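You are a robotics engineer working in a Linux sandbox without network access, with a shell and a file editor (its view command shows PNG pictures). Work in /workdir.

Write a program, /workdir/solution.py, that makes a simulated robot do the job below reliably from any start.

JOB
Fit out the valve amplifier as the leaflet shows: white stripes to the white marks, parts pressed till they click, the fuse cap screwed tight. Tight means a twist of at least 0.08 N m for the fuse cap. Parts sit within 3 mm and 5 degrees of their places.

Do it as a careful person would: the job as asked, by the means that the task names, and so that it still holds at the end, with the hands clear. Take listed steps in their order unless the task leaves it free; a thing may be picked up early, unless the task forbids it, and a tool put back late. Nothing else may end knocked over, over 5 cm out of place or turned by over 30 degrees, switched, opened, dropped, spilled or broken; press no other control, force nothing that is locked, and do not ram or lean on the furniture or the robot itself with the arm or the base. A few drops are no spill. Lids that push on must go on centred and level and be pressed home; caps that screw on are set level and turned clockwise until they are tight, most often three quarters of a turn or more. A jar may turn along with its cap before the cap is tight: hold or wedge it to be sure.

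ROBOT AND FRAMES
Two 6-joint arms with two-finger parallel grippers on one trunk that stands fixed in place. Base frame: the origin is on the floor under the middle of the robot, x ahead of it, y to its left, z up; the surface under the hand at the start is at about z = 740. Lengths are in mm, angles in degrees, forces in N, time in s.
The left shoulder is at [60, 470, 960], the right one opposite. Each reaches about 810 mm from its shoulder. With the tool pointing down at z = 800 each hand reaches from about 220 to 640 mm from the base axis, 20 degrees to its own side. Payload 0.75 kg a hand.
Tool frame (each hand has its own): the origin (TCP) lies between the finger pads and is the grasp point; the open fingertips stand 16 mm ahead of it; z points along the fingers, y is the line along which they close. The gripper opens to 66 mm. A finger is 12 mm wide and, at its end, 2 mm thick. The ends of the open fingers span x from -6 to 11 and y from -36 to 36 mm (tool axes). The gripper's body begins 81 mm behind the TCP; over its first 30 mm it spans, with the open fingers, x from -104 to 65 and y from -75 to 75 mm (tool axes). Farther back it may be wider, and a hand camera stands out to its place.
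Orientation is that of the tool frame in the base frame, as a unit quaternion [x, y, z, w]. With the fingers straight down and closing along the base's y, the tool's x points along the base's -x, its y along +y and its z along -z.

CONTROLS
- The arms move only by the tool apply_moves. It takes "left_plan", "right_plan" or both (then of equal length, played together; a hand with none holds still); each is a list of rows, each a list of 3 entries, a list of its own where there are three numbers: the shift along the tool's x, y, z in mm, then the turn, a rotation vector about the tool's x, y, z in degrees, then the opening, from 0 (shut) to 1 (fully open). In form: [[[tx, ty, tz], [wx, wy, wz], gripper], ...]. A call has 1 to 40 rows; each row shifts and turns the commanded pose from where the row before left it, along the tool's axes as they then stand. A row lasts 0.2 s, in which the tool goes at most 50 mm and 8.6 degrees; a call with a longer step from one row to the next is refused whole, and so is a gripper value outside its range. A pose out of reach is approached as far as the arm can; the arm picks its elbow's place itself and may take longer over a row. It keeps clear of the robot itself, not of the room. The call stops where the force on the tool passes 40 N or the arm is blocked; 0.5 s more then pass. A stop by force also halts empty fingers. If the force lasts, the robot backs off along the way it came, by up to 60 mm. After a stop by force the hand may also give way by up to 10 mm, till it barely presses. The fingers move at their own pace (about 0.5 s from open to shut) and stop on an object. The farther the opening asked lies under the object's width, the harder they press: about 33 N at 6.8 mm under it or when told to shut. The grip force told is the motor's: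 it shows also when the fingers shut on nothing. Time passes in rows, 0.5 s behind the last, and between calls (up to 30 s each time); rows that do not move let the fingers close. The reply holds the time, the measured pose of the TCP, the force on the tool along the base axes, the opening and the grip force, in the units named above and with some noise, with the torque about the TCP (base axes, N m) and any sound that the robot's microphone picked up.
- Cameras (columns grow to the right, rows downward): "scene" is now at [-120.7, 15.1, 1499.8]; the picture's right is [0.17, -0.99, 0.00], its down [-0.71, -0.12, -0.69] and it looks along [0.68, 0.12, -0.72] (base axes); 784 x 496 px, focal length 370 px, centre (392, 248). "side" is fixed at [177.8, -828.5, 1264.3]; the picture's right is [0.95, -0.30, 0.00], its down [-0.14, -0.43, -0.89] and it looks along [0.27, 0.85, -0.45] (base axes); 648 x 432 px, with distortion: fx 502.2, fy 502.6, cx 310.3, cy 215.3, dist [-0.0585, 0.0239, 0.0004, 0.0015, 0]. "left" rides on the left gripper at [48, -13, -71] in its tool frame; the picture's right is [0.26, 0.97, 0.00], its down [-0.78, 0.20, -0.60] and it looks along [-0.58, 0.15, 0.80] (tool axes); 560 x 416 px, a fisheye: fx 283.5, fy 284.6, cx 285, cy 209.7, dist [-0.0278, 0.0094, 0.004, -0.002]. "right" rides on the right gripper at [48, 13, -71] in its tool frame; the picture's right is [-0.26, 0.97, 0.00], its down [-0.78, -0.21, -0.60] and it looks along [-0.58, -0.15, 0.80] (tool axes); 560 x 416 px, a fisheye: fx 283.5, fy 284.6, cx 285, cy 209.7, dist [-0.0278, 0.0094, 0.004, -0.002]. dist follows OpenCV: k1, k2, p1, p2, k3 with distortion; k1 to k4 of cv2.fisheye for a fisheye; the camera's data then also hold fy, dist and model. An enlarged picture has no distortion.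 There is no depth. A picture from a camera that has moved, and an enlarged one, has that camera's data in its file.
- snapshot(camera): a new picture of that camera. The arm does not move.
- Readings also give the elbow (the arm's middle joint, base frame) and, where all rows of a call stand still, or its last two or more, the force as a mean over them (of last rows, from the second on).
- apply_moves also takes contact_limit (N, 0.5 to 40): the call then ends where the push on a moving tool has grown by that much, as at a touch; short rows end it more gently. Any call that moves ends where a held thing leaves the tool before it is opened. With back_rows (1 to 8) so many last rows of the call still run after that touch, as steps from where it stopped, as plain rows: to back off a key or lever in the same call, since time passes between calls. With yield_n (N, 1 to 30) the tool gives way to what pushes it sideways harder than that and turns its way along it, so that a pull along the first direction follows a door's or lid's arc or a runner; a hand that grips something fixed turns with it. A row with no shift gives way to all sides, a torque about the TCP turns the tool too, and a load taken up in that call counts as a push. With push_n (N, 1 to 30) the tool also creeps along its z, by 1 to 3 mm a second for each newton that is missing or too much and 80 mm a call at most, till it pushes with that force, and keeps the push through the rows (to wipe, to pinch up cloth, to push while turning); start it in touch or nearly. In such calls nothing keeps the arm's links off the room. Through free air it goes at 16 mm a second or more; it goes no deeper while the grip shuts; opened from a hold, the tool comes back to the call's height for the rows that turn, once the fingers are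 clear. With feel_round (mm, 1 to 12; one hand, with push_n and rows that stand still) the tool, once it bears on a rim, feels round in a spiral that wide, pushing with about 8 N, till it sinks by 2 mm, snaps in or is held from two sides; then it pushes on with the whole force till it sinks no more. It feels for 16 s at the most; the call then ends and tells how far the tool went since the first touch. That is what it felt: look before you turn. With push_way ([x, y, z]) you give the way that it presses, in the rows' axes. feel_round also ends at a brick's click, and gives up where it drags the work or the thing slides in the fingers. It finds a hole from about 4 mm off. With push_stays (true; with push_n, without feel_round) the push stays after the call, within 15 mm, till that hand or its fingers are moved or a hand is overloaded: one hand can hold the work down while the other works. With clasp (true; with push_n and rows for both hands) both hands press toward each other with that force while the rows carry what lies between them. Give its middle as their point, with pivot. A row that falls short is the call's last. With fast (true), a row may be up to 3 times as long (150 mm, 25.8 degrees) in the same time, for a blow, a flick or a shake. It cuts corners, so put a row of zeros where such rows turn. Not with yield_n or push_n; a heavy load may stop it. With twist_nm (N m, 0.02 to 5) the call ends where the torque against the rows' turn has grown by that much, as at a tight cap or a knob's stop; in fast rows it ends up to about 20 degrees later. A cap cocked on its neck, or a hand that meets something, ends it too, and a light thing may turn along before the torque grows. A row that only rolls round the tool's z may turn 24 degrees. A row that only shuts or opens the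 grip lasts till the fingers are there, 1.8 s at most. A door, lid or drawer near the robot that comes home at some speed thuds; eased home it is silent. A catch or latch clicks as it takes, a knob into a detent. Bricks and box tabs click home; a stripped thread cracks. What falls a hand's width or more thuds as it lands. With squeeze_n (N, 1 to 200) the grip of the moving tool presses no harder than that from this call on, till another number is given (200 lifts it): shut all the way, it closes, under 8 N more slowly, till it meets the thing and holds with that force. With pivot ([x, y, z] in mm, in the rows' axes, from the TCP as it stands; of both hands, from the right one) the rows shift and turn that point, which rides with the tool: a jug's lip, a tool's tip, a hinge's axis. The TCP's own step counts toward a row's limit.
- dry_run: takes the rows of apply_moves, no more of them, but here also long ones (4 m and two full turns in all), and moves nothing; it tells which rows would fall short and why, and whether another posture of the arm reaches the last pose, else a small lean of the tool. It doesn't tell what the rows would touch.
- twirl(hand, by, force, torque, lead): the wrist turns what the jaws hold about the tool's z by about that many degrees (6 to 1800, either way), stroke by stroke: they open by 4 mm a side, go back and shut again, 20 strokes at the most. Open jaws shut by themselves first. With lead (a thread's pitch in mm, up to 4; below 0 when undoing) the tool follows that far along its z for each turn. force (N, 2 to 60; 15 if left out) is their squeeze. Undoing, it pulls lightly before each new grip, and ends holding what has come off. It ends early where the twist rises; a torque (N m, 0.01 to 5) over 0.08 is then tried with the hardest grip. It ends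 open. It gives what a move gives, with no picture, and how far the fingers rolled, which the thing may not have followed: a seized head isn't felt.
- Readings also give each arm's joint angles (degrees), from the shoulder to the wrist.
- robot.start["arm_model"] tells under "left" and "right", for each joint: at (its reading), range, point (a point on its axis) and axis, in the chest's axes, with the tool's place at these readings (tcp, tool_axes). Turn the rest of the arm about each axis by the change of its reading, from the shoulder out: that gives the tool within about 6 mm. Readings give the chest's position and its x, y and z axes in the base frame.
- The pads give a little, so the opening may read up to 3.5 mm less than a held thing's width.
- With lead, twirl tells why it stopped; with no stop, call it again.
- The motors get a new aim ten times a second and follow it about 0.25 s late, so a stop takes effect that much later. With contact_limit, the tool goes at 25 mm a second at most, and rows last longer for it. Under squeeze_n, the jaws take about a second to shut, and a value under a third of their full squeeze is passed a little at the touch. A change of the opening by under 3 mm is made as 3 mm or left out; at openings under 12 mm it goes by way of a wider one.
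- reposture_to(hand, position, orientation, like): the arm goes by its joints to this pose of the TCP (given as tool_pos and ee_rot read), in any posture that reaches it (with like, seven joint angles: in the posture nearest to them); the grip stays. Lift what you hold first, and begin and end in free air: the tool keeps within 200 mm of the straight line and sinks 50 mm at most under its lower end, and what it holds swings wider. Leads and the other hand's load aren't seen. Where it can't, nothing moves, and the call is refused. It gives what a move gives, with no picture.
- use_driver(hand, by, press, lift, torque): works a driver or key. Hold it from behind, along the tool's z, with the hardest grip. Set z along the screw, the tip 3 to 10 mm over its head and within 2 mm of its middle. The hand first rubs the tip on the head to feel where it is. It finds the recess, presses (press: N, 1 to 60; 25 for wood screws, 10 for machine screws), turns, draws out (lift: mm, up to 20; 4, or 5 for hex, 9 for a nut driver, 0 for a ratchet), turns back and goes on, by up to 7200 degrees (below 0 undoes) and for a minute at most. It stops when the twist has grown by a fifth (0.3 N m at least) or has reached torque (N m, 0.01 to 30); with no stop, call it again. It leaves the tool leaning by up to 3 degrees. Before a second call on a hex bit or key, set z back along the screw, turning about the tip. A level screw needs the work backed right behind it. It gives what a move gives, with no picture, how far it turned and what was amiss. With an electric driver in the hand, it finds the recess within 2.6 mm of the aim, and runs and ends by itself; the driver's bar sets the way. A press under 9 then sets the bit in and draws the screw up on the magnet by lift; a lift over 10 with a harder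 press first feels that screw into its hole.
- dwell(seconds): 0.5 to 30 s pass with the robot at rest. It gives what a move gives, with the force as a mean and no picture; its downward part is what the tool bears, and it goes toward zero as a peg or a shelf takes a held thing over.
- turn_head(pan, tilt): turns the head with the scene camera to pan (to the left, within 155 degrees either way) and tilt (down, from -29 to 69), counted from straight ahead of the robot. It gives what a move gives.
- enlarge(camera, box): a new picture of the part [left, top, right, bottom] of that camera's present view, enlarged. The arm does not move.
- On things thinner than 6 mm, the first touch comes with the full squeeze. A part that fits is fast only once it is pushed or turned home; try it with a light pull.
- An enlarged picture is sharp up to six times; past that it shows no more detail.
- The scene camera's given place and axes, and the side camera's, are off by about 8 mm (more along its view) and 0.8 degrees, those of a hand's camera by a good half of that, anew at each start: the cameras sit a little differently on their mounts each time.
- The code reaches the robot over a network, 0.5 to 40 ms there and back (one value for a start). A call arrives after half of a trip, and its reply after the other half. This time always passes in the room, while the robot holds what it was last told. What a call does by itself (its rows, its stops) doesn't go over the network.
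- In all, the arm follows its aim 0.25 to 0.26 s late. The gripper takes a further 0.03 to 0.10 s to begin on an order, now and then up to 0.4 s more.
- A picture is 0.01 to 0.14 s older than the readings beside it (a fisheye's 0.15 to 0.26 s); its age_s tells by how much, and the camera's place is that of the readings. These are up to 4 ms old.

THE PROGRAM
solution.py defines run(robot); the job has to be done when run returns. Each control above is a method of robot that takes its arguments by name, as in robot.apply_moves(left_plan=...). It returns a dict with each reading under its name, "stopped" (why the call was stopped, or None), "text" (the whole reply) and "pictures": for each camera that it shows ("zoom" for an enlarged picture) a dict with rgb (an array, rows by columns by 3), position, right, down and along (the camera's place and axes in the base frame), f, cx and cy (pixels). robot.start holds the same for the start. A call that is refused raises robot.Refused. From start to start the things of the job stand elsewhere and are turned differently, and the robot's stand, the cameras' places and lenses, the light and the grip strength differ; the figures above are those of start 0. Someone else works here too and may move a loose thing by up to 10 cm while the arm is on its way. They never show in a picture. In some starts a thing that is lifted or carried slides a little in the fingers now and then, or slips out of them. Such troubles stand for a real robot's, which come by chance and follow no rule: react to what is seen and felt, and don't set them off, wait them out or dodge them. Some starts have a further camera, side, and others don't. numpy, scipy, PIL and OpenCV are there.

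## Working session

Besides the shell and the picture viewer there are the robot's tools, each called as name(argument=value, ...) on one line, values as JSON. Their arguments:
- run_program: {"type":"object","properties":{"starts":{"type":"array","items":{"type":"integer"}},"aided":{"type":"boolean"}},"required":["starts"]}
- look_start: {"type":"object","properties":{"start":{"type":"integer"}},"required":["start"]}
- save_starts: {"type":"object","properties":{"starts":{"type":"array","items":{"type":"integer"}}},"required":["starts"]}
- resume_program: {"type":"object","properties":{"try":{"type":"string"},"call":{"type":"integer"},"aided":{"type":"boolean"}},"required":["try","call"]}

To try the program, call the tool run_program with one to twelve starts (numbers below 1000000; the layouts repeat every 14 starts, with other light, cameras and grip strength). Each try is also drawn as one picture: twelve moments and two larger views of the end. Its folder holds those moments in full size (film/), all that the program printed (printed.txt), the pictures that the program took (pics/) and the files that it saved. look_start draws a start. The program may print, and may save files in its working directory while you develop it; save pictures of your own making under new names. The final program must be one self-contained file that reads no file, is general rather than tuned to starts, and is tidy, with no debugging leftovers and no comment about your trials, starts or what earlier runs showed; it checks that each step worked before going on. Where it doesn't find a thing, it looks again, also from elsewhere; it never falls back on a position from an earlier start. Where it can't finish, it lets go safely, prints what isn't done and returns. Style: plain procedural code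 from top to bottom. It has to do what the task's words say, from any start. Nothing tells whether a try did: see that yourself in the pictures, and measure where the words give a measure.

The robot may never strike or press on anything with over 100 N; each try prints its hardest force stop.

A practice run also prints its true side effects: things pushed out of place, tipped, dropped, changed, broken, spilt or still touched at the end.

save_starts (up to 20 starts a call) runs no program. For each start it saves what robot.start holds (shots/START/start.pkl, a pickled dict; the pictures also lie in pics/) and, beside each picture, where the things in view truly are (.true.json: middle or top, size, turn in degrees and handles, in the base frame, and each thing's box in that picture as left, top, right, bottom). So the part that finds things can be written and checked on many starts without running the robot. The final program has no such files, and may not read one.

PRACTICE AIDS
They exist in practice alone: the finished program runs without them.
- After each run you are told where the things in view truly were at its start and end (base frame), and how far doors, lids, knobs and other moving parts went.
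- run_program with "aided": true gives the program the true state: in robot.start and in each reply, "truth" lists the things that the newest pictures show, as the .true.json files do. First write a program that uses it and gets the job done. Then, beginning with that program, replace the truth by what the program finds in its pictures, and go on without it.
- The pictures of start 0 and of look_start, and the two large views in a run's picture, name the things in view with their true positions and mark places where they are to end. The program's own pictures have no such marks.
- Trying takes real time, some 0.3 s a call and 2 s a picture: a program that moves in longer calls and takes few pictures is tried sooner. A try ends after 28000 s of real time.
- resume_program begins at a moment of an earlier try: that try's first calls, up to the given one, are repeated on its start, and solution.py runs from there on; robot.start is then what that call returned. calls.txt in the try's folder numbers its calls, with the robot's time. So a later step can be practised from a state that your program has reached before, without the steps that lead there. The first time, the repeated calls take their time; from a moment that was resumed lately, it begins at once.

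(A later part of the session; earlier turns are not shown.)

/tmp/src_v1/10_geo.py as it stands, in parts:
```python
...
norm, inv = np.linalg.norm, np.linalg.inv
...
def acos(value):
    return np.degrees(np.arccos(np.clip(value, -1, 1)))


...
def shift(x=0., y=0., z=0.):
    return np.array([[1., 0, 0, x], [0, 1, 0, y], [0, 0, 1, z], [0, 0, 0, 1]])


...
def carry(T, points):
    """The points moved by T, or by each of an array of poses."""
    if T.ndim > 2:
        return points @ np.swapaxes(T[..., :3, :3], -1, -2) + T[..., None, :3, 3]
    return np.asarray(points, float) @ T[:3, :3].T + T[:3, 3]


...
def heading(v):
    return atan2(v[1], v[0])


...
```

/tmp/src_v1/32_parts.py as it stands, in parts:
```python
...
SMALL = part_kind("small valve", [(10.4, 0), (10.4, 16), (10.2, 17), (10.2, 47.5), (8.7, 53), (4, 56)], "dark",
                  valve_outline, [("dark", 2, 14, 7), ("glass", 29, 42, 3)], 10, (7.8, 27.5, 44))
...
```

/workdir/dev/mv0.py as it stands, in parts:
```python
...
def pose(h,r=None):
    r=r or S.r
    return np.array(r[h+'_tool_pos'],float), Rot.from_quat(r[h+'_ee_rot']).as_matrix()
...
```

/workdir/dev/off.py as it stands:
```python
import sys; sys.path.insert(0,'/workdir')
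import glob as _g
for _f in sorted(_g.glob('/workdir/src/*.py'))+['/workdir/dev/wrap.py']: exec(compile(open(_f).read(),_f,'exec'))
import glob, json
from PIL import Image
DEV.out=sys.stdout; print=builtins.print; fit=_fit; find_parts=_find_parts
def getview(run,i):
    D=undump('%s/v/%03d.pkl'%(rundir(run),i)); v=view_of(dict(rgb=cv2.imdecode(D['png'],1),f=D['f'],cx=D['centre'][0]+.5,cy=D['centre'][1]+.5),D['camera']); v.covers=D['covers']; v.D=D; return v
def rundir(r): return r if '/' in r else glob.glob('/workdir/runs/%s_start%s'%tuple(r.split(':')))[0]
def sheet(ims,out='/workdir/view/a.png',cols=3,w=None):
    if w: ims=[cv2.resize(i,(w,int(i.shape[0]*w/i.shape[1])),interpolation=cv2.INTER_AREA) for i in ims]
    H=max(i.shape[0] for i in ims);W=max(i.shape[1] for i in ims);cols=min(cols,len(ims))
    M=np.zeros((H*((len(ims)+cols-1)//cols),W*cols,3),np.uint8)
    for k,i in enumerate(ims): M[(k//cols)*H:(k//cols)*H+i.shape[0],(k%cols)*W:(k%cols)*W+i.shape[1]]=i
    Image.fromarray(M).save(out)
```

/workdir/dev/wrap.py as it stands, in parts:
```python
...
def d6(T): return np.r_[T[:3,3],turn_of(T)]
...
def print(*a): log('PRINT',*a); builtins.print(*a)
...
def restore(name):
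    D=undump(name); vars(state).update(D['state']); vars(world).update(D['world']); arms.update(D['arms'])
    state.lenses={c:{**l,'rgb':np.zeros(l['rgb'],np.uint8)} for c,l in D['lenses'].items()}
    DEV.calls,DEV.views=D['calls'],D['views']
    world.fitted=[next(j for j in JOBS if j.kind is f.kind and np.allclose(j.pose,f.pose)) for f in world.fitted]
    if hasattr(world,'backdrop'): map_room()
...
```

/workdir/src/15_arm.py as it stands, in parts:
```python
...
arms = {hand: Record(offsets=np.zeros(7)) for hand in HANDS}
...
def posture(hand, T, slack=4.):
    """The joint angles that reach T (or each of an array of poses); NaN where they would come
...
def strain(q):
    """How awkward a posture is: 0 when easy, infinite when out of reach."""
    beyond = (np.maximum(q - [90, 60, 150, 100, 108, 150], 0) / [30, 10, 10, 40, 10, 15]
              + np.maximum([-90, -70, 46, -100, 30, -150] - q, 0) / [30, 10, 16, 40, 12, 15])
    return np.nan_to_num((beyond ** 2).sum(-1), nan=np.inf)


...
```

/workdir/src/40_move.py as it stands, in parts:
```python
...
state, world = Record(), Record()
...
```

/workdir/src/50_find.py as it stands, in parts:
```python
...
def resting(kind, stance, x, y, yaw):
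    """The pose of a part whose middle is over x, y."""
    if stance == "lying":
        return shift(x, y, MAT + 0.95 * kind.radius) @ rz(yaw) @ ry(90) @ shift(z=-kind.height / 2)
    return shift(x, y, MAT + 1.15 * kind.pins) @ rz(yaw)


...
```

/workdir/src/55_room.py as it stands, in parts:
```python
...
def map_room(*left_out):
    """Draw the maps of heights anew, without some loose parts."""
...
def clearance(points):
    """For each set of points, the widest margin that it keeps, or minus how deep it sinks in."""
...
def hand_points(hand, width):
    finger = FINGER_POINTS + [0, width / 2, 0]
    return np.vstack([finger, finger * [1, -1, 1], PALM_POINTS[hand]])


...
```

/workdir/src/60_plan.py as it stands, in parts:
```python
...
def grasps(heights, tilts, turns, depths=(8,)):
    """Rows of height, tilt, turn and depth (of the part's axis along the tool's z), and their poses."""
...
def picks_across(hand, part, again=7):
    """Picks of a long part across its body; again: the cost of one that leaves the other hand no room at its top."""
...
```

```bash
cd /workdir; cut -c1-230 runs/022_start13/out.txt | grep -v CHECKP | head -120
```

```text
 274.0 #165   fit v38 right measure_load score 0.83 sup 29 moved [ 0.3  0.1  1.   0.3  1.3 -0. ]
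 274.0 #165   fit v38 right chassis_seen score 0.79 sup 178 moved [ 0.4 -1.2  1.  -0.3 -0.1  0.1]
 274.0 #165 line_up ['right'] ('z13 t-1 turn90', 'q', array([  63.8,   31.9,   81.8,    0.1,   66.4, -117.7])) cpu 0.5
 281.6 #171 bear_down ['right', 12] (array([ 0.6,  1.1, 11.9,  0.2, -0.1,  0.2]), 'F', array([1.1, 2.3, 3.2]), 'w', 24.3) cpu 0.0
 283.2 #172 bear_down ['right', 4] (array([ 0.1,  0.1,  5.9,  0. , -0.1, -0. ]), 'F', array([-0.6,  0.5,  9.6]), 'w', 24.3) cpu 0.0
 284.1 #173 bear_down ['right', np.float64(5.8)] (array([ 0.2,  0.2,  6. , -0. ,  0. , -0.1]), 'F', array([ 6.8, 13. , -3.7]), 'w', 24.3) cpu 0.0
 284.1 #173 press_home ['right'] True cpu 0.0
 286.6 #176   fit v39 right seat_error score 0.76 sup 36 moved [ 0.2 -0.5  7.5  0.3  0.7 -0. ]
 286.6 #176 seat_error ['right'] 7.53 cpu 0.1
 286.6 #177 TRUE END fuse cap foot [ 0.2 -0.1  5.5] yaw 132.00 tilt 0
 297.1 #180   fit v40 left chassis_seen score 0.82 sup 128 moved [-0.3 -0.2 -0.5 -0.1  0.2  0. ]
 311.7 #184   stroke False [(24.9, np.float64(-148.0), [0.31, 0.09, 0.02])]
 334.5 #189   stroke False [(24.8, np.float64(-148.0), [-0.03, -0.2, -0.03])]
 354.2 #194   stroke False [(24.4, np.float64(-148.0), [0.04, 0.07, 0.06])]
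 364.6 #198   TEXT apply_moves stopped in row 30 (left hand): the torque grew by the amount asked; the commanded pose is now the measured one stopped in row 30 (left hand): the torque grew by the amount asked; the commanded pose i
 374.2 #199   stroke True [(24.9, np.float64(-66.0), [-0.15, -0.06, -0.01])]
 383.6 #204   TEXT apply_moves stopped in row 3 (left hand): the torque grew by the amount asked; the commanded pose is now the measured one stopped in row 3 (left hand): the torque grew by the amount asked; the commanded pose is 
 385.6 #205   stroke True [(24.6, np.float64(131.0), [0.0, -0.03, -0.02])]
 388.0 #207 tighten [] [0.01, 0.01, -0.04, -0.2, -0.11, 0.0] cpu 0.8
 388.0 #208 TRUE TIGHT fuse cap foot [ 0.2 -0.1  0.5] yaw 135.00 tilt 0
 388.0 #208 ======== JOB 3 capacitor
 388.0 #208 make_room []  cpu 0.6
 397.4 #211   fit v41 right <genexpr> score 0.79 sup 86 moved [ 6.5  1.5  1.3  3.6 -4.8  0.2]
 397.4 #211   fit v41 right <genexpr> score 0.53 sup 57 moved [-2.4 -2.2 -1.3 -3.4 -3.1 -0.2]
 404.7 #216 close_on ['right', np.float64(30.0)] (True, 28.5) cpu 0.0
 406.7 #217 pick_up [] ('capacitor', 'right', 'z20 t90 turn-84', 'cost 0.5', False, array([ 609.2, -224.2,  761. ]), 'q', array([ 25.2,  58.4,  45.1,  -5.9,  74.4, -33.9])) cpu 1.4
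 406.7 #218   fit v42 right measure_load score 0.66 sup 57 moved [ 1.5  0.6 -1.2  0.1  0.2  0.1]
 406.7 #218 plan_handover ['right'] ('z47 t-6 turn-75', 'cost 1.3', array([ 424.9,  -75.5, 1085.3])) cpu 6.2
 406.7 #219   TEXT apply_moves stopped in row 5 (right hand): the held thing left the tool; the commanded pose is now the measured one stopped in row 5 (right hand): the held thing left the tool; the commanded pose is now the meas
 415.8 #220 TROUBLE a move was stopped (stopped in row 5 (right hand): the held thing left the tool; the commanded pose is now the measured one) in ['take_long', 'hand_over', 'travel', 'follow', 'play', 'play']
 415.8 #220 PRINT Trouble: a move was stopped (stopped in row 5 (right hand): the held thing left the tool; the commanded pose is now the measured one).
 421.2 #224   fit v43 scene check_chassis score 0.88 sup 519 moved [-0.   0.1  0.  -0.  -0.   0. ]
 421.2 #224 check_chassis [] (np.float64(0.2), array([ 392.9,   28.5,  788. ,   -0. ,   -0. , -178.1])) cpu 0.5
 421.2 #230 survey 10s 12 of 12 capacit/l83(583,-324) capacit/l79(583,-184) black k/s77(457,-328) brown-b/l40(583,402) large v/l64(538,530) large v/l57(544,343) screen/l84(485,438) screen/l75(326,455) small v/l67(728,317) small v/
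 421.2 #230 ======== JOB 3 capacitor
 421.2 #230 make_room []  cpu 0.5
 438.3 #232   fit v50 right <genexpr> score 0.83 sup 88 moved [ 1.7  0.8  0.6 -4.  -4.  -0.3]
 438.3 #232   fit v50 right <genexpr> score 0.56 sup 59 moved [ 1.7  4.9 -0.5  3.9 -2.7  0.3]
 443.1 #235 close_on ['right', np.float64(30.0)] (True, 28.1) cpu 0.0
 445.1 #236 pick_up [] ('capacitor', 'right', 'z20 t-90 turn90', 'cost 0.4', False, array([ 583.3, -324.3,  761.7]), 'q', array([ 17.7,  51.6,  58.7,  -0. ,  69.8, -62.2])) cpu 1.2
 445.1 #237   fit v51 right measure_load score 0.78 sup 58 moved [ 0.4 -0.1  0.5  0.4 -0.4  0. ]
 445.1 #237 plan_handover ['right'] ('z47 t-6 turn-90', 'cost 0.9', array([ 422.4,  -69. , 1087.7])) cpu 0.3
 453.1 #240   fit v52 left hand_over score 0.82 sup 39 moved [ 1.   0.9 -1.2  0.1 -0.6  0. ]
 457.5 #242 close_on ['left', np.float64(30.0)] (True, 28.6) cpu 0.0
 466.8 #247   fit v53 left measure_load score 0.82 sup 58 moved [-1.4 -0.1 -0.3  0.1  0.   0. ]
 466.8 #247   fit v53 left chassis_seen score 0.83 sup 245 moved [-0.  -0.6 -1.4 -0.3  0.   0. ]
 466.8 #247 line_up ['left'] ('z46 t-6 turn-90', 'q', array([58.6, 53.3, 40.4, -0.3, 80.5,  0.4])) cpu 0.3
 474.1 #253 bear_down ['left', 4] (array([ 0.3,  0. ,  7.3,  0.1, -0.1,  0.1]), 'F', array([ 1.2, -3.2,  6.8]), 'w', 28.6) cpu 0.0
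 475.8 #254 bear_down ['left', -2] (array([ 0.1,  0.1,  5.2,  0.1, -0.1, -0.1]), 'F', array([-3.9,  7.7,  9.3]), 'w', 28.6) cpu 0.0
 477.1 #255 bear_down ['left', np.float64(0.2), 5] (array([ 0.1, -0.3,  3.7, -0. ,  0.1, -0.1]), 'F', array([ 4. , -7.1, 13.7]), 'w', 28.6) cpu 0.0
 477.1 #256   TEXT apply_moves None heard: snap
 478.5 #256 bear_down ['left', np.float64(-1.3), 10] (array([ 0.6, -0.3,  0. , -0.1, -0.1,  0. ]), 'F', array([ 1.8, -1.6, 16. ]), 'w', 28.6) cpu 0.0
 479.4 #257 bear_down ['left', np.float64(-0.1)] (array([ 0.7, -0.1,  0.1, -0.1, -0.2,  0. ]), 'F', array([-2.5,  3.9,  3. ]), 'w', 28.6) cpu 0.0
 479.4 #257 press_home ['left'] True cpu 0.0
 481.9 #260   fit v54 left seat_error score 0.66 sup 44 moved [ 0.2 -0.9  0.1  0.   0.3 -0. ]
 481.9 #260 seat_error ['left'] 0.12 cpu 0.1
 481.9 #261 TRUE END capacitor foot [0.2 0.2 0. ] yaw -16.00 tilt 1
 481.9 #261 ======== JOB 4 capacitor
 481.9 #261 make_room []  cpu 0.2
 490.8 #264   fit v55 right <genexpr> score 0.85 sup 93 moved [ 0.2  0.7 -1.6  0.2 -0.1  0. ]
 490.8 #264   fit v55 right <genexpr> score 0.57 sup 61 moved [-0.4  0.5  1.6 -0.2  0.9 -0. ]
 498.6 #270 close_on ['right', np.float64(30.0)] (True, 28.3) cpu 0.0
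 500.3 #271 pick_up [] ('capacitor', 'right', 'z20 t-100 turn96', 'cost 0.6', False, array([ 581.8, -184. ,  761.1]), 'q', array([26.9, 59.3, 43.7,  5.1, 66.9,  4.9])) cpu 1.0
 500.3 #272   fit v56 right measure_load score 0.78 sup 61 moved [-0.2 -0.3 -0.4 -0.2  0.3 -0. ]
 500.3 #272 plan_handover ['right'] ('z47 t-0 turn15', 'cost 0.9', array([ 417.3,  127.9, 1013.3])) cpu 0.2
 507.3 #275   fit v57 left hand_over score 0.80 sup 31 moved [-0.7  0.7 -2.3  0.5  0.1 -0. ]
 511.1 #277 close_on ['left', np.float64(30.0)] (True, 28.6) cpu 0.0
 525.2 #282   fit v58 left measure_load score 0.72 sup 39 moved [-0.4  1.6  1.3  0.   0.2 -0. ]
 525.2 #282   fit v58 left chassis_seen score 0.86 sup 113 moved [-0.2 -0.3 -1.3 -0.2 -0.1 -0.1]
 525.2 #282 line_up ['left'] ('z46 t-0 turn15', 'q', array([  62.9,   50.7,   45. ,    0. ,   84.7, -130.3])) cpu 0.5
 532.8 #288 bear_down ['left', 4] (array([ 0. ,  0.5,  7.4,  0.2, -0.1,  0. ]), 'F', array([-5.5,  9.8,  4.1]), 'w', 28.4) cpu 0.0
 534.5 #289 bear_down ['left', -2] (array([ 0.2,  0.7,  5.1,  0.1, -0.1,  0. ]), 'F', array([-1.3,  3.2,  8.4]), 'w', 28.4) cpu 0.0
 535.8 #290 bear_down ['left', np.float64(0.1), 5] (array([-0. ,  0.6,  3.1,  0.2, -0.1, -0. ]), 'F', array([ 3.5, -7.1, 14.2]), 'w', 28.4) cpu 0.0
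 535.8 #291   TEXT apply_moves None heard: snap
 537.2 #291 bear_down ['left', np.float64(-1.9), 10] (array([ 0. ,  0.6, -0.6,  0.2, -0.1, -0.1]), 'F', array([ 3.5, -5.1, 16.6]), 'w', 28.4) cpu 0.0
 538.1 #292 bear_down ['left', np.float64(-0.7)] (array([ 0.1,  0.5, -0.5,  0.1, -0.1,  0. ]), 'F', array([ 1.2, -1. ,  3.6]), 'w', 28.4) cpu 0.0
 538.1 #292 press_home ['left'] True cpu 0.0
 540.6 #295   fit v59 left seat_error score 0.79 sup 41 moved [ 0.4 -0.2 -0.6 -0.1 -0.7 -0. ]
 540.6 #295 seat_error ['left'] -0.63 cpu 0.1
 540.6 #296 TRUE END capacitor foot [ 0.2 -0.5  0. ] yaw -135.00 tilt 1
 540.6 #296 ======== JOB 5 small valve
 540.6 #296 make_room []  cpu 0.7
 546.0 #298   fit v60 left <genexpr> score 0.67 sup 54 moved [ 0.5  0.7  1.   0.1  2.6 -0. ]
 546.0 #298   fit v60 left <genexpr> score 0.41 sup 32 moved [-2.   0.5 10.8 -0.2  4.   0. ]
 553.6 #304 close_on ['left', np.float64(20.4)] (True, 19.5) cpu 0.0
 555.5 #305 pick_up [] ('small valve', 'left', 'z21 t-50 turn93', 'cost 12.0', False, array([708.7, 171.7, 748.4]), 'q', array([  31.2,   61.8,   51.2,  -35. ,   34.5, -122.5])) cpu 1.4
 555.5 #306   fit v61 left measure_load score 0.70 sup 41 moved [-1.6 -0.3  1.2 -1.4  1.7  0.1]
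 555.5 #306 stripe_turn [] [-86.2   0.8] cpu 0.0
 567.5 #309   fit v62 scene show score 0.80 sup 43 moved [-4.3  1.1  0.1 -0.2  0.2  0. ]
 567.5 #309 stripe_turn [] [132.5   6.3] cpu 0.0
 567.5 #309 plan_handover ['left'] None cpu 0.1
 578.1 #314 set_down ['left'] [437.  295.7 758.4] cpu 0.2
 578.1 #314 make_room []  cpu 0.7
 581.9 #316   fit v63 left <genexpr> score 0.66 sup 51 moved [-4.3  1.7  0.1  1.6  1.9 -0. ]
 581.9 #316   fit v63 left <genexpr> score 0.39 sup 31 moved [ 5.9 -2.9  2.6 -7.9 -4.5  0. ]
 587.1 #319 close_on ['left', np.float64(20.4)] (True, 19.6) cpu 0.0
 589.0 #320 pick_up [] ('small valve', 'left', 'z18 t-90 turn-38', 'cost 0.8', False, array([437.1, 291.3, 757.1]), 'q', array([24.1, 30.9, 98.7,  0.2, 50.6, 26.3])) cpu 1.5
 589.0 #321   fit v64 left measure_load score 0.63 sup 37 moved [0.4 0.5 0.1 0.5 0.1 0. ]
 589.0 #321 stripe_turn [] [-5.5 -0. ] cpu 0.0
 594.2 #323   fit v65 scene show score 0.86 sup 52 moved [ 0.7  0.7 -0.2  0.6 -0.1  0. ]
 594.2 #323 stripe_turn [] [19.5  9.3] cpu 0.0
 594.2 #323 plan_handover ['left'] ('z45 t-36 turn-75', 'cost 6.4', array([ 324. ,   47.2, 1016.7])) cpu 0.1
 605.1 #326   fit v66 right hand_over score 0.60 sup 37 moved [ 2.5  1.   0.2 -0.3 -0.3 -0. ]
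 609.0 #328 close_on ['right', np.float64(20.4)] (True, 18.5) cpu 0.0
 620.3 #333   fit v67 scene show score 0.82 sup 56 moved [-0.6  2.5  0.5  0.3 -0.   0. ]
 620.3 #333 stripe_turn [] [0.3 5.5] cpu 0.0
 625.1 #335   fit v68 right measure_load score 0.81 sup 60 moved [-1.6  0.2 -1.5  0.4  0.4 -0. ]
 625.1 #335   fit v68 right chassis_seen score 0.87 sup 90 moved [ 0.1 -0.2 -0.3  0.2 -0.1 -0.1]
 625.1 #335 line_up ['right'] ('z47 t-36 turn-75', 'q', array([ 56.3,  57.5,  37.3, -25.9,  59.1,  47.8])) cpu 0.4
 629.7 #338 bear_down ['right', 2] (array([-1.3,  0.1,  3.3, -0.2,  0.2, -0.2]), 'F', array([ -7.1, -10.3,   2.4]), 'w', 18.5) cpu 0.0
 631.0 #339 bear_down ['right', -2] (array([-1.1, -0.2,  0.9, -0.2,  0.1, -0. ]), 'F', array([-0.9,  0.5,  4.2]), 'w', 18.5) cpu 0.0
 632.1 #340 bear_down ['right', -2, 5] (array([-1. , -0.1,  0.6, -0.7, -0.5, -0.5]), 'F', array([-2.8, -7.4,  7.6]), 'w', 18.5) cpu 0.0
 633.3 #341 bear_down ['right', -2, 10] (array([-0.1, -0.2,  0.2, -1.7, -1.6, -1. ]), 'F', array([ 6.9,  7. , 15.9]), 'w', 18.5) cpu 0.0
 633.3 #342   TEXT apply_moves None heard: snap
 634.4 #342 bear_down ['right', -2, 16] (array([ 1.1, -0.5, -0.6, -2.6, -3. , -1.3]), 'F', array([10. ,  8.1, 22.2]), 'w', 18.6) cpu 0.0
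 635.5 #343 bear_down ['right', np.float64(-0.7)] (array([-0.8, -0.5, -0.7, -0.6, -0.1, -0.8]), 'F', array([-0.3, -1.8,  1.9]), 'w', 18.5) cpu 0.0
 635.5 #343 press_home ['right'] True cpu 0.0
 638.1 #346   fit v69 right seat_error score 0.60 sup 52 moved [-0.8  0.1  0.8 -0.4  0.2 -0. ]
 638.1 #346 seat_error ['right'] 0.83 cpu 0.1
 638.1 #347 TRUE END small valve foot [0.3 0.6 0.3] yaw -1.00 tilt 0
```

View /workdir/runs/022_start13/film.png

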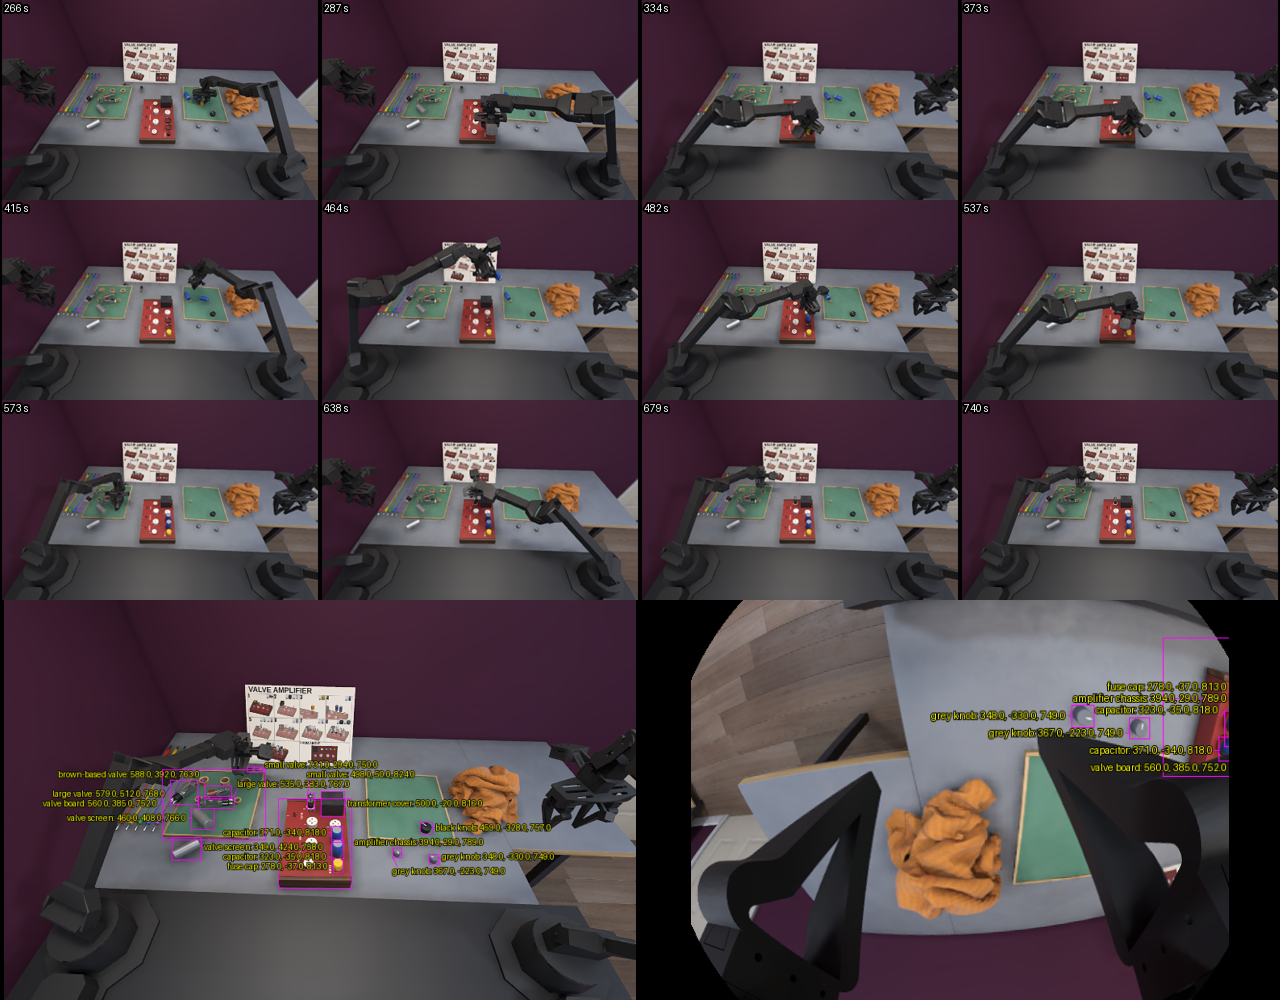

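```bash
cd /workdir; cut -c1-200 runs/022_start13/out.txt | grep -v CHECKP | sed -n 121,135p; python dev/sv.py 022:13:60,70,71,77 w=480 c=2 raw; cat dev/mock.py
```

```text
 638.1 #347 ======== JOB 6 small valve
 638.1 #347 make_room []  cpu 0.8
 638.1 #347 TROUBLE there is no grasp on the small valve in ['persist', 'fit_part', 'fit_part', 'take_long', 'pick_up']
 638.1 #347 PRINT Trouble: there is no grasp on the small valve.
 646.0 #351   fit v70 scene check_chassis score 0.89 sup 450 moved [-0. -0.  0. -0. -0.  0.]
 646.0 #351 check_chassis [] (np.float64(0.1), array([ 392.9,   28.5,  788. ,   -0. ,   -0. , -178.1])) cpu 0.4
 646.0 #357 survey 9s 9 of 9 black k/s77(457,-328) brown-b/l40(583,402) large v/l64(537,529) large v/l58(546,344) screen/l84(485,438) screen/l75(372,394) small v/l66(728,317) grey kn/s76(346,-330) gre
 646.0 #357 ======== JOB 6 small valve
 646.0 #357 make_room []  cpu 1.2
 646.0 #357 TROUBLE there is no grasp on the small valve in ['persist', 'fit_part', 'fit_part', 'take_long', 'pick_up']
 646.0 #357 PRINT Trouble: there is no grasp on the small valve.
 661.2 #360   fit v77 scene check_chassis score 0.89 sup 450 moved [ 0.  0.  0.  0.  0. -0.]
 661.2 #360 check_chassis [] (np.float64(0.0), array([ 392.9,   28.5,  788. ,   -0. ,   -0. , -178.1])) cpu 0.4
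 661.2 #366 survey 10s 8 of 9 black k/s77(457,-328) brown-b/l40(576,424) large v/l56(546,344) screen/l84(485,437) screen/l78(374,396) small v/l40(729,317) grey kn/s76(346,-330) grey kn/s69(365,-222)
 661.2 #366 ======== JOB 6 small valve
# offline run of the planning logic with ideal arms and eyes:  mock.py layout...
exec(open('/workdir/dev/off.py').read())
R=pickle.load(open('/tmp/near.pkl','rb'))
M=Record(clock=0.)
def rows_along(hand,path,pushes=None):
    arms[hand].goal=path[-1]; assert np.isfinite(path).all(); return [0]*len(path)
def play(plans,rest=1,**k):
    M.clock+=.5+.2*(rest+max(map(len,plans.values())))
    for h,rows in plans.items():
        a=arms[h]
        if rows: a.motors=a.goal
        if a.opening>0: a.width=a.opening
def reset_aim(h): pass
DUMMY=np.random.default_rng(0).integers(60,200,(64,64,3)).astype(np.uint8)
def look(camera,points):
    M.pics+=1; assert np.isfinite(points).all(); return view_of(dict(rgb=DUMMY,f=30,cx=32,cy=32),camera_pose(camera))
def fit(views,outline,T,tw,*a,**k): return Record(pose=T,score=.9,support=100,amounts=np.zeros(len(tw)),spread=np.eye(len(tw))*.01)
_ps,_st,_ec,_co=paint_score,stripe_turn,end_is_closed,close_on
def paint_score(v,k,T): _ps(v,k,T); M.flip+=1; return 1-1e-6*M.flip
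def stripe_turn(v,k,T):
    _st(v,k,T); who=sys._getframe(1).f_code.co_name
    if who=='look_over': return M.rng.uniform(0,360),1
    return 0,1
def end_is_closed(v,T): _ec(v,T); return M.rng.random()<.5
def close_on(hand,kind,T,width):
    arms[hand].width=width-1; return _co(hand,kind,T,width)
def survey(): park(*HANDS); map_room()
def check_chassis(): return 0
def hs(H): return 'z%.0f t%.0f'%(carry(H,PAD)[2],atan2(H[2,0],-H[2,2]))
def setup(s):
    W=pickle.load(open('/tmp/sv%d.pkl'%s,'rb')); world.chassis=W['chassis']; world.trays=W['trays']; world.fitted=[]; world.refuted=[]; world.backdrop=[block((775,900),(-140,260),(740,1040))]
    world.tray_solids=sum([placed(T,TRAY_SOLIDS+[drum(r,0,h,(x,y)) for x,y,r,_,h in st]) for T,st in zip(W['trays'],(STANDS,FUSE_STAND))],[])
    world.loose=[Record(kind=KINDS[n],stance=st,pose=shift(z=-d[2])@T) for s2,i,n,st,T,sc,e,d in R if s2==s]
    for h in HANDS: arms[h]=Record(offsets=np.zeros(7),motors=HOME[h],width=66,opening=66,load=None,mount=MOUNT[h],trim=np.zeros((2,6)),way=np.zeros(6))
    state.head=shift(-120,15,1500)@rz(-88)@rx(-137); state.heard=''; state.reading={'time':0}
    M.clock=M.pics=M.flip=0; M.rng=np.random.default_rng(s); map_room()
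_pick_up,_ph=pick_up,plan_handover
def pick_up(*a):
    o=_pick_up(*a); M.line+=' %s[%s %.0f]'%(o.hand[0],hs(o.hold),o.cost); return o
def plan_handover(*a):
    o=_ph(*a); M.line+=' >%s'%(o and '[%s %.0f]'%(hs(o.hold),o.cost)); return o
Trouble.__init__=lambda s,*a:Exception.__init__(s,*a)
_sd=set_down
def set_down(h,*a,**k):
    _sd(h,*a,**k); M.line+=' down%s'%world.loose[-1].pose[:2,3].round()
def press_home(*a): return True
def search(k): raise Trouble('unseen')
def one(s):
    setup(14+s%14); M.rng=np.random.default_rng(s); out='%d:'%s; t=time.time(); M.line=''
    draw_up(); out+=M.line+' at %s'%d6(world.chassis)[[0,1,5]]
    for job in JOBS:
        M.line='\n   '+job.kind.name[:9]; t0=M.clock
        try:
            fit_part(job)
        except Trouble as e:
            if str(e)!='unseen': M.line+=' TROUBLE %s %s'%(e,[f.name for f in traceback.extract_tb(e.__traceback__)][2:])
            for h in HANDS: arms[h].load=None; arms[h].motors=HOME[h]
        if job not in world.fitted: world.fitted.append(job)
        map_room()
        if VERBOSE or 'TROUBLE' in M.line or 'down' in M.line or max([0]+[float(c) for c in re.findall(r' (\d+)\]',M.line)])>7: out+=M.line+' %.0fs'%(M.clock-t0)
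    return out+'\n   robot %.0fs pics %d cpu %.0fs'%(M.clock,M.pics,time.time()-t)
import re
VERBOSE='v' in sys.argv
if __name__=='__main__':
    from multiprocessing import Pool
    for l in Pool(2).imap(one,[int(a) for a in sys.argv[1:] if a!='v'] or range(14)): print(l)
```

View /workdir/view/a.png

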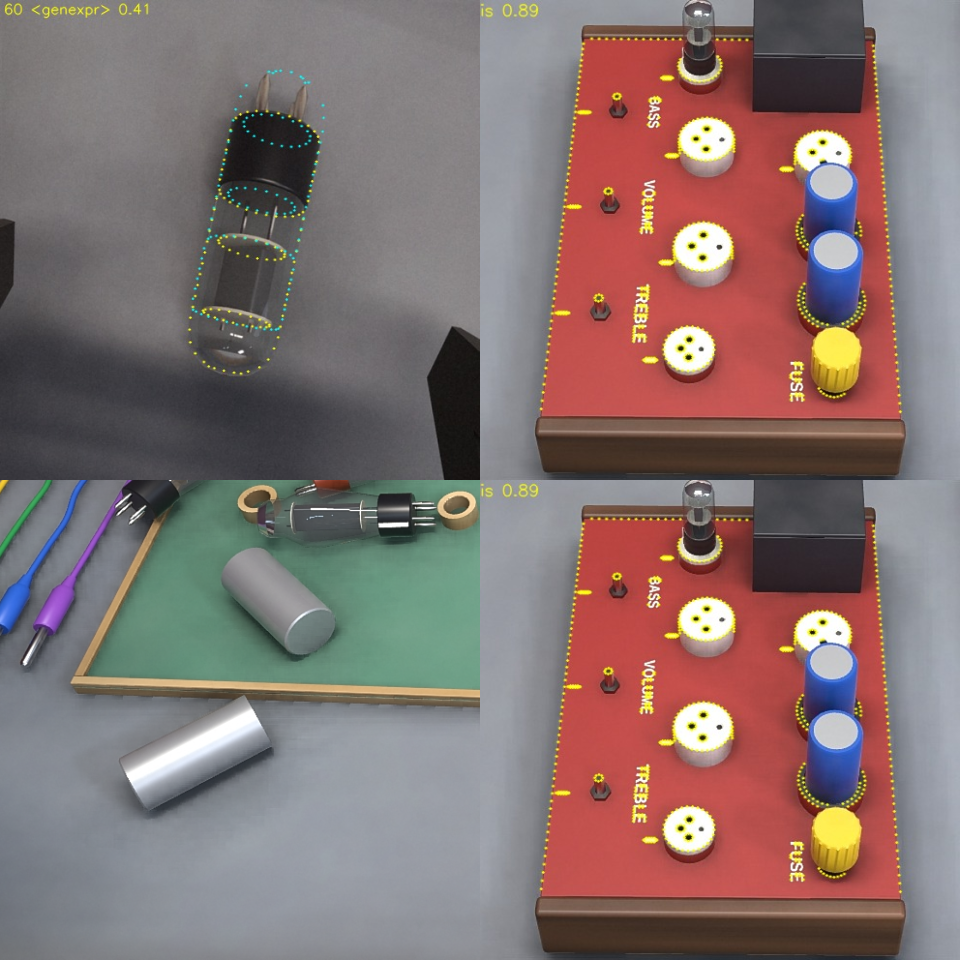

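```bash
cd /workdir; cut -c1-200 runs/022_start13/out.txt | grep -v CHECKP | sed -n 136,175p | grep -v survey; ls runs/022_start13/v | tail -12
```

```text
 661.2 #366 make_room []  cpu 0.4
 678.6 #368   fit v84 left <genexpr> score 0.61 sup 48 moved [ 9.4  6.3  3.8  1.6 -5.2  0.1]
 678.6 #368   fit v84 left <genexpr> score 0.54 sup 43 moved [-8.3  7.1  7.7  0.5 -2.7  0. ]
 678.6 #368 TROUBLE there is no grasp on the small valve in ['persist', 'fit_part', 'fit_part', 'take_long', 'pick_up']
 678.6 #368 PRINT Trouble: there is no grasp on the small valve.
 685.3 #372   fit v85 scene check_chassis score 0.89 sup 450 moved [-0.  0.  0.  0.  0. -0.]
 685.3 #372 check_chassis [] (np.float64(0.0), array([ 392.9,   28.5,  788. ,   -0. ,   -0. , -178.1])) cpu 0.5
 685.3 #378 ======== JOB 6 small valve
 685.3 #378 make_room []  cpu 1.3
 685.3 #378 TROUBLE there is no grasp on the small valve in ['persist', 'fit_part', 'fit_part', 'take_long', 'pick_up']
 685.3 #378 PRINT Trouble: there is no grasp on the small valve.
 700.9 #381   fit v92 scene check_chassis score 0.89 sup 450 moved [ 0. -0.  0. -0. -0.  0.]
 700.9 #381 check_chassis [] (np.float64(0.0), array([ 392.9,   28.5,  788. ,   -0. ,   -0. , -178.1])) cpu 0.5
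 700.9 #387 ======== JOB 6 small valve
 700.9 #387 make_room []  cpu 0.4
 718.0 #389   fit v99 left <genexpr> score 0.56 sup 43 moved [11.4  7.5  5.3  4.5 -9.1  0.2]
 718.0 #389   fit v99 left <genexpr> score 0.49 sup 39 moved [-6.7  5.6  8.7 -0.8 -4.1 -0. ]
 718.0 #389 TROUBLE there is no grasp on the small valve in ['persist', 'fit_part', 'fit_part', 'take_long', 'pick_up']
 718.0 #389 PRINT Trouble: there is no grasp on the small valve.
 723.8 #393   fit v100 scene check_chassis score 0.88 sup 450 moved [-0.  0.  0.  0.  0. -0.]
 723.8 #393 check_chassis [] (np.float64(0.0), array([ 392.9,   28.5,  788. ,   -0. ,   -0. , -178.1])) cpu 0.3
 723.8 #399 ======== JOB 6 small valve
 723.8 #399 make_room []  cpu 0.4
 739.9 #401   fit v107 left <genexpr> score 0.57 sup 44 moved [11.1  7.3  5.3  4.1 -9.3  0.2]
 739.9 #401   fit v107 left <genexpr> score 0.51 sup 41 moved [-8.   6.8  7.7  0.6 -2.7  0. ]
 739.9 #401 TROUBLE there is no grasp on the small valve in ['persist', 'fit_part', 'fit_part', 'take_long', 'pick_up']
 739.9 #401 PRINT Trouble: there is no grasp on the small valve.
 739.9 #401 TROUBLE a step failed again and again in ['_run_module_as_main', '_run_code', '<module>', 'run', 'run', 'persist']
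 739.9 #401 CRASH Traceback (most recent call last):
  File "solution.py", line 2357, in run
    try: body(Proxy(robot))
         ~~~~^^^^^^^^^^^^^^
  File "solution.py", line 2410, in run
    else: persist(fit_part,job)
          ~~~~~~~^^^^^^^^^^^^^^
  File "solution.py", line 2254, in persist
    raise Trouble("a step failed again and again")
099.jpg
099.pkl
100.jpg
100.pkl
101.pkl
102.pkl
103.pkl
104.pkl
105.pkl
106.pkl
107.jpg
107.pkl
```

```bash
cd /workdir; python dev/sv.py 022:13:107 raw 022:13:107,102,104 w=560 c=2; python - <<'EOF'
exec(open('/workdir/dev/off.py').read())
import glob
restore(sorted(glob.glob('/workdir/runs/022_start13/ck*.pkl'))[-1])
for T in world.trays: print(d6(T))
for p in world.loose: print(p.kind.name,p.pose[:3,3],p.pose[:3,2].round(2).tolist(), carry(inv(world.trays[0]),[p.pose[:3,3],carry(p.pose,Z*p.kind.height)]).round().tolist())
print([b.points.min(0) for b in world.backdrop],[b.points.max(0) for b in world.backdrop])
EOF
```

```text
[567.5 437.7 748.    0.    0.   90.1]
[ 567.7 -282.9  748.     0.     0.    -2.3]
black knob [ 457.8 -328.3  747.8] [0.0, 0.0, 1.0] [[-766.0, 111.0, -0.0], [-766.0, 111.0, 18.0]]
brown-based valve [576.5 424.1 758.1] [0.49, -0.87, -0.05] [[-14.0, -9.0, 10.0], [-83.0, -48.0, 6.0]]
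large valve [546.3 344.9 757.5] [-0.26, 0.95, 0.17] [[-93.0, 21.0, 10.0], [2.0, 47.0, 27.0]]
screen [485.4 437.7 763.7] [-0.65, -0.76, 0.01] [[0.0, 82.0, 16.0], [-57.0, 132.0, 17.0]]
screen [374.9 396.3 752.7] [-0.62, 0.78, -0.0] [[-41.0, 193.0, 5.0], [18.0, 240.0, 4.0]]
small valve [729.4 317.3 751.3] [-0.01, -1.0, -0.06] [[-121.0, -162.0, 3.0], [-177.0, -161.0, 0.0]]
grey knob [ 346.6 -330.2  740. ] [0.0, 0.0, 1.0] [[-768.0, 222.0, -8.0], [-768.0, 222.0, 10.0]]
grey knob [ 365.8 -223.   740. ] [0.0, 0.0, 1.0] [[-660.0, 203.0, -8.0], [-660.0, 203.0, 10.0]]
[array([ 776.9, -100.7,  740. ])] [array([1030.1,  348.4, 1040. ])]
```

View /workdir/view/a.png

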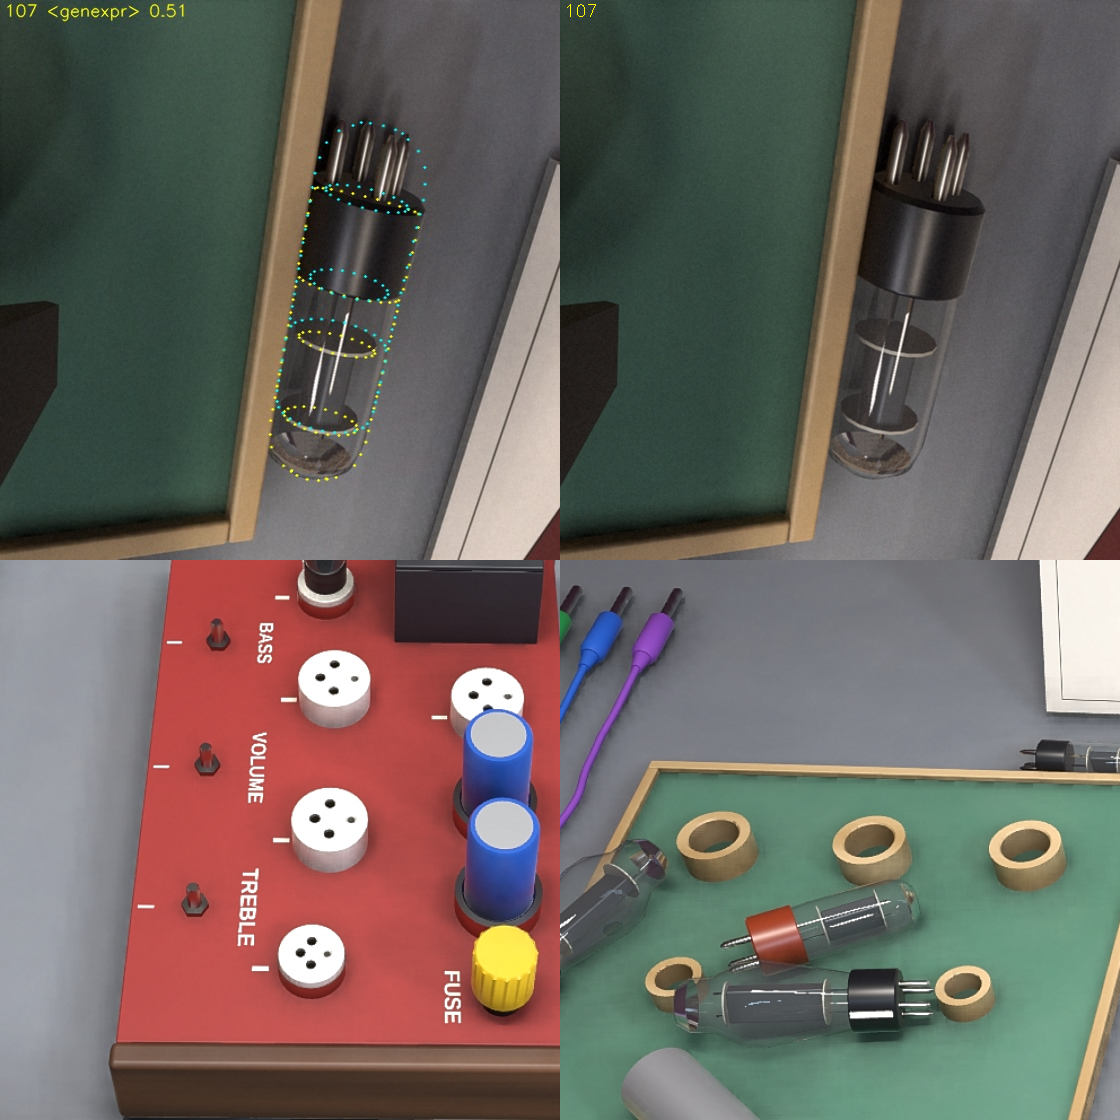

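```bash
cd /workdir; export OMP_NUM_THREADS=1 OPENBLAS_NUM_THREADS=1; cat > /tmp/a.py <<'EOF'
exec(open('/workdir/dev/off.py').read())
import glob
restore(sorted(glob.glob('/workdir/runs/022_start13/ck*.pkl'))[-1])
state.reading={'time':0}
part=[p for p in world.loose if p.kind is SMALL][0]
print(arms['left'].offsets)
part.pose=resting(SMALL,'lying',729.5,290,-90); part.pose[2,3]=750.4
map_room(part); hand='left'
up=heading(part.pose[2,:3])
res=[]
for height in (8,13,18,25,33,42):
    rows,holds=grasps([height],[s*t for t in range(40,141,10) for s in(-1,1)],[up+s+f for s in range(-60,61,3) for f in (0,180)],(6,10,13,15))
    P=part.pose@holds; ok=P[:,2,2]<-.3; rows,P=rows[ok],P[ok]
    for slack in (4,1):
        q=posture(hand,P,slack); ok=np.isfinite(q).all(1)
        cl=clearance(carry(P[ok],hand_points(hand,27.4)))
        for i in np.argsort(-cl)[:2]:
            T=P[ok][i]; pts=carry(T,hand_points(hand,27.4)); c=clearance(pts[:,None]); j=c.argmin()
            print(height,slack,ok.sum(),rows[ok][i],'cl',cl[i].round(1),'worst',j,pts[j],'slope',(90-acos(abs(T[2,1]))).round(),q[ok][i],strain(q[ok][i]).round(1),np.isfinite(posture(hand,shift(z=30)@T,2)).all(),np.isfinite(posture(hand,T@shift(z=-25),2)).all())
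print([ (o.cost) for o in picks_across(hand,part)])
EOF
python /tmp/a.py
```

```text
[-0.3 -0.1  0.1  0.8  0.3  2.2  0. ]
8 4 453 [  8. -90. 390.  13.] cl -0.2 worst 67 [718.1 305.5 739.8] slope 30.0 [ 16.2  67.   39.9 -11.5  44.6 -67.7] 0.6 True True
8 4 453 [  8.  90. 210.  13.] cl -0.2 worst 1 [718.1 314.5 739.8] slope 30.0 [ 15.5  66.3  41.4 -11.2  43.8 111.6] 0.5 True True
8 1 499 [  8. -90. 390.  13.] cl -0.2 worst 67 [718.1 305.5 739.8] slope 30.0 [ 16.2  67.   39.9 -11.5  44.6 -67.7] 0.6 True True
8 1 499 [  8.  90. 210.  13.] cl -0.2 worst 1 [718.1 314.5 739.8] slope 30.0 [ 15.5  66.3  41.4 -11.2  43.8 111.6] 0.5 True True
13 4 446 [ 13. -90. 390.  13.] cl -0.2 worst 67 [718.1 300.5 739.8] slope 30.0 [ 16.7  67.6  38.8 -11.6  45.2 -67.2] 0.8 True True
13 4 446 [ 13.  90. 210.  13.] cl -0.2 worst 1 [718.1 309.5 739.8] slope 30.0 [ 16.   66.8  40.3 -11.4  44.4 112.1] 0.6 True True
13 1 491 [ 13. -90. 390.  13.] cl -0.2 worst 67 [718.1 300.5 739.8] slope 30.0 [ 16.7  67.6  38.8 -11.6  45.2 -67.2] 0.8 True True
13 1 491 [ 13.  90. 210.  13.] cl -0.2 worst 1 [718.1 309.5 739.8] slope 30.0 [ 16.   66.8  40.3 -11.4  44.4 112.1] 0.6 True True
18 4 432 [ 18.  90. 210.  13.] cl -0.2 worst 1 [718.1 304.5 739.8] slope 30.0 [ 16.5  67.4  39.3 -11.6  45.  112.6] 0.7 True True
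18 4 432 [ 18. -90. 390.  13.] cl -0.2 worst 67 [718.1 295.5 739.8] slope 30.0 [ 17.1  68.2  37.7 -11.8  45.9 -66.8] 0.9 True True
18 1 479 [ 18. -90. 390.  13.] cl -0.2 worst 67 [718.1 295.5 739.8] slope 30.0 [ 17.1  68.2  37.7 -11.8  45.9 -66.8] 0.9 True True
18 1 479 [ 18.  90. 210.  13.] cl -0.2 worst 1 [718.1 304.5 739.8] slope 30.0 [ 16.5  67.4  39.3 -11.6  45.  112.6] 0.7 True True
25 4 416 [ 25.  90. 210.  13.] cl -0.2 worst 1 [718.1 297.5 739.8] slope 30.0 [ 17.1  68.2  37.7 -11.8  45.9 113.2] 0.9 True True
25 4 416 [ 25. 100. 207.  13.] cl -0.3 worst 1 [717.9 296.8 739.7] slope 27.0 [13.4 68.5 36.5  5.2 46.6 98.4] 1.1 True True
25 1 460 [ 25. -90. 390.  13.] cl -0.2 worst 67 [718.1 288.5 739.8] slope 30.0 [ 17.8  69.   35.9 -12.1  46.9 -66.2] 1.2 True True
25 1 460 [ 25.  90. 210.  13.] cl -0.2 worst 1 [718.1 297.5 739.8] slope 30.0 [ 17.1  68.2  37.7 -11.8  45.9 113.2] 0.9 True True
33 4 399 [ 33. 110. 207.  15.] cl -0.5 worst 25 [704.8 301.2 751.5] slope 27.0 [10.6 68.5 38.1 21.2 45.5 84.6] 1.0 True True
33 4 399 [ 33. -90. 393.  13.] cl -0.8 worst 67 [718.7 280.5 739.2] slope 33.0 [ 18.8  67.2  40.9 -15.4  41.4 -62.4] 0.6 True True
33 1 442 [ 33.  90. 210.  13.] cl -0.2 worst 1 [718.1 289.5 739.8] slope 30.0 [ 17.9  69.2  35.6 -12.1  47.1 113.9] 1.3 True True
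33 1 442 [ 33. 100. 207.  13.] cl -0.3 worst 1 [717.9 288.8 739.7] slope 27.0 [14.1 69.4 34.8  4.6 47.4 99.5] 1.4 True True
42 4 377 [ 42. -90. 393.  13.] cl -0.8 worst 67 [718.7 271.5 739.2] slope 33.0 [ 19.6  68.3  38.6 -15.6  42.8 -61.7] 0.9 True True
42 4 377 [ 42.  90. 213.  13.] cl -0.8 worst 1 [718.7 280.5 739.2] slope 33.0 [ 19.   67.4  40.4 -15.4  41.7 117.7] 0.7 True True
42 1 419 [ 42. 110. 207.  15.] cl -0.5 worst 25 [704.8 292.2 751.5] slope 27.0 [11.5 69.2 36.6 20.4 45.9 86. ] 1.2 True True
42 1 419 [ 42.  90. 213.  13.] cl -0.8 worst 1 [718.7 280.5 739.2] slope 33.0 [ 19.   67.4  40.4 -15.4  41.7 117.7] 0.7 True True
[np.float64(15.51971686523), np.float64(11.307200232559634), np.float64(15.511983430474974), np.float64(11.904777429083211), np.float64(15.671746652213102), np.float64(12.097615862561021), np.float64(24.967556570956326), np.float64(19.409688829942517), np.float64(25.453274567769192), np.float64(21.401926389034365), np.float64(26.029818914377334), np.float64(21.921498199786328)]
```

```bash
cd /workdir; export OMP_NUM_THREADS=1 OPENBLAS_NUM_THREADS=1; cat > /tmp/a.py <<'EOF'
exec(open('/workdir/dev/off.py').read())
import glob
for ck in sorted(glob.glob('/workdir/runs/022_start13/ck*.pkl'))[-6:]:
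    restore(ck)
    state.reading={'time':0}
    part=[p for p in world.loose if p.kind is SMALL][0]
    map_room(part); hand='left'
    print(ck[-10:],part.stance,part.pose[:3,3],part.pose[:3,2].round(2).tolist(),[round(float(o.cost)) if np.isfinite(o.cost) else None for o in picks_across(hand,part)],d6(world.trays[0]),world.backdrop[0].points.min(0))
EOF
python /tmp/a.py
```

```text
ck0347.pkl lying [728.6 317.1 751.7] [-0.0, -1.0, -0.06] [51, 44, 50, 45, 49, 44, 61, 54, 68, 58, 72, 66] [558.2 385.  748.    0.    0.    0.1] [ 776.9 -100.7  740. ]
ck0357.pkl lying [728.6 317.1 751.6] [-0.0, -1.0, -0.06] [51, 44, 50, 45, 49, 44, 62, 55, 68, 58, 72, 66] [558.2 385.2 748.    0.    0.    0.1] [ 776.9 -100.7  740. ]
ck0366.pkl lying [729.4 317.3 751.2] [-0.0, -1.0, -0.05] [16, 13, 16, 13, 16, 12, 26, 24, 27, 23, 33, 25] [567.5 437.7 748.    0.    0.   90.2] [ 776.9 -100.7  740. ]
ck0378.pkl lying [728.7 317.1 751.6] [-0.0, -1.0, -0.06] [51, 44, 50, 45, 49, 42, 62, 55, 68, 58, 72, 66] [558.2 385.2 748.    0.    0.    0.1] [ 776.9 -100.7  740. ]
ck0387.pkl lying [729.4 317.3 751.2] [-0.0, -1.0, -0.05] [16, 13, 16, 13, 16, 12, 26, 24, 27, 23, 33, 25] [567.6 437.7 748.    0.    0.   90.1] [ 776.9 -100.7  740. ]
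ck0399.pkl lying [729.4 317.3 751.3] [-0.01, -1.0, -0.06] [16, 13, 16, 12, 15, 12, 25, 24, 27, 23, 33, 25] [567.5 437.7 748.    0.    0.   90.1] [ 776.9 -100.7  740. ]
```

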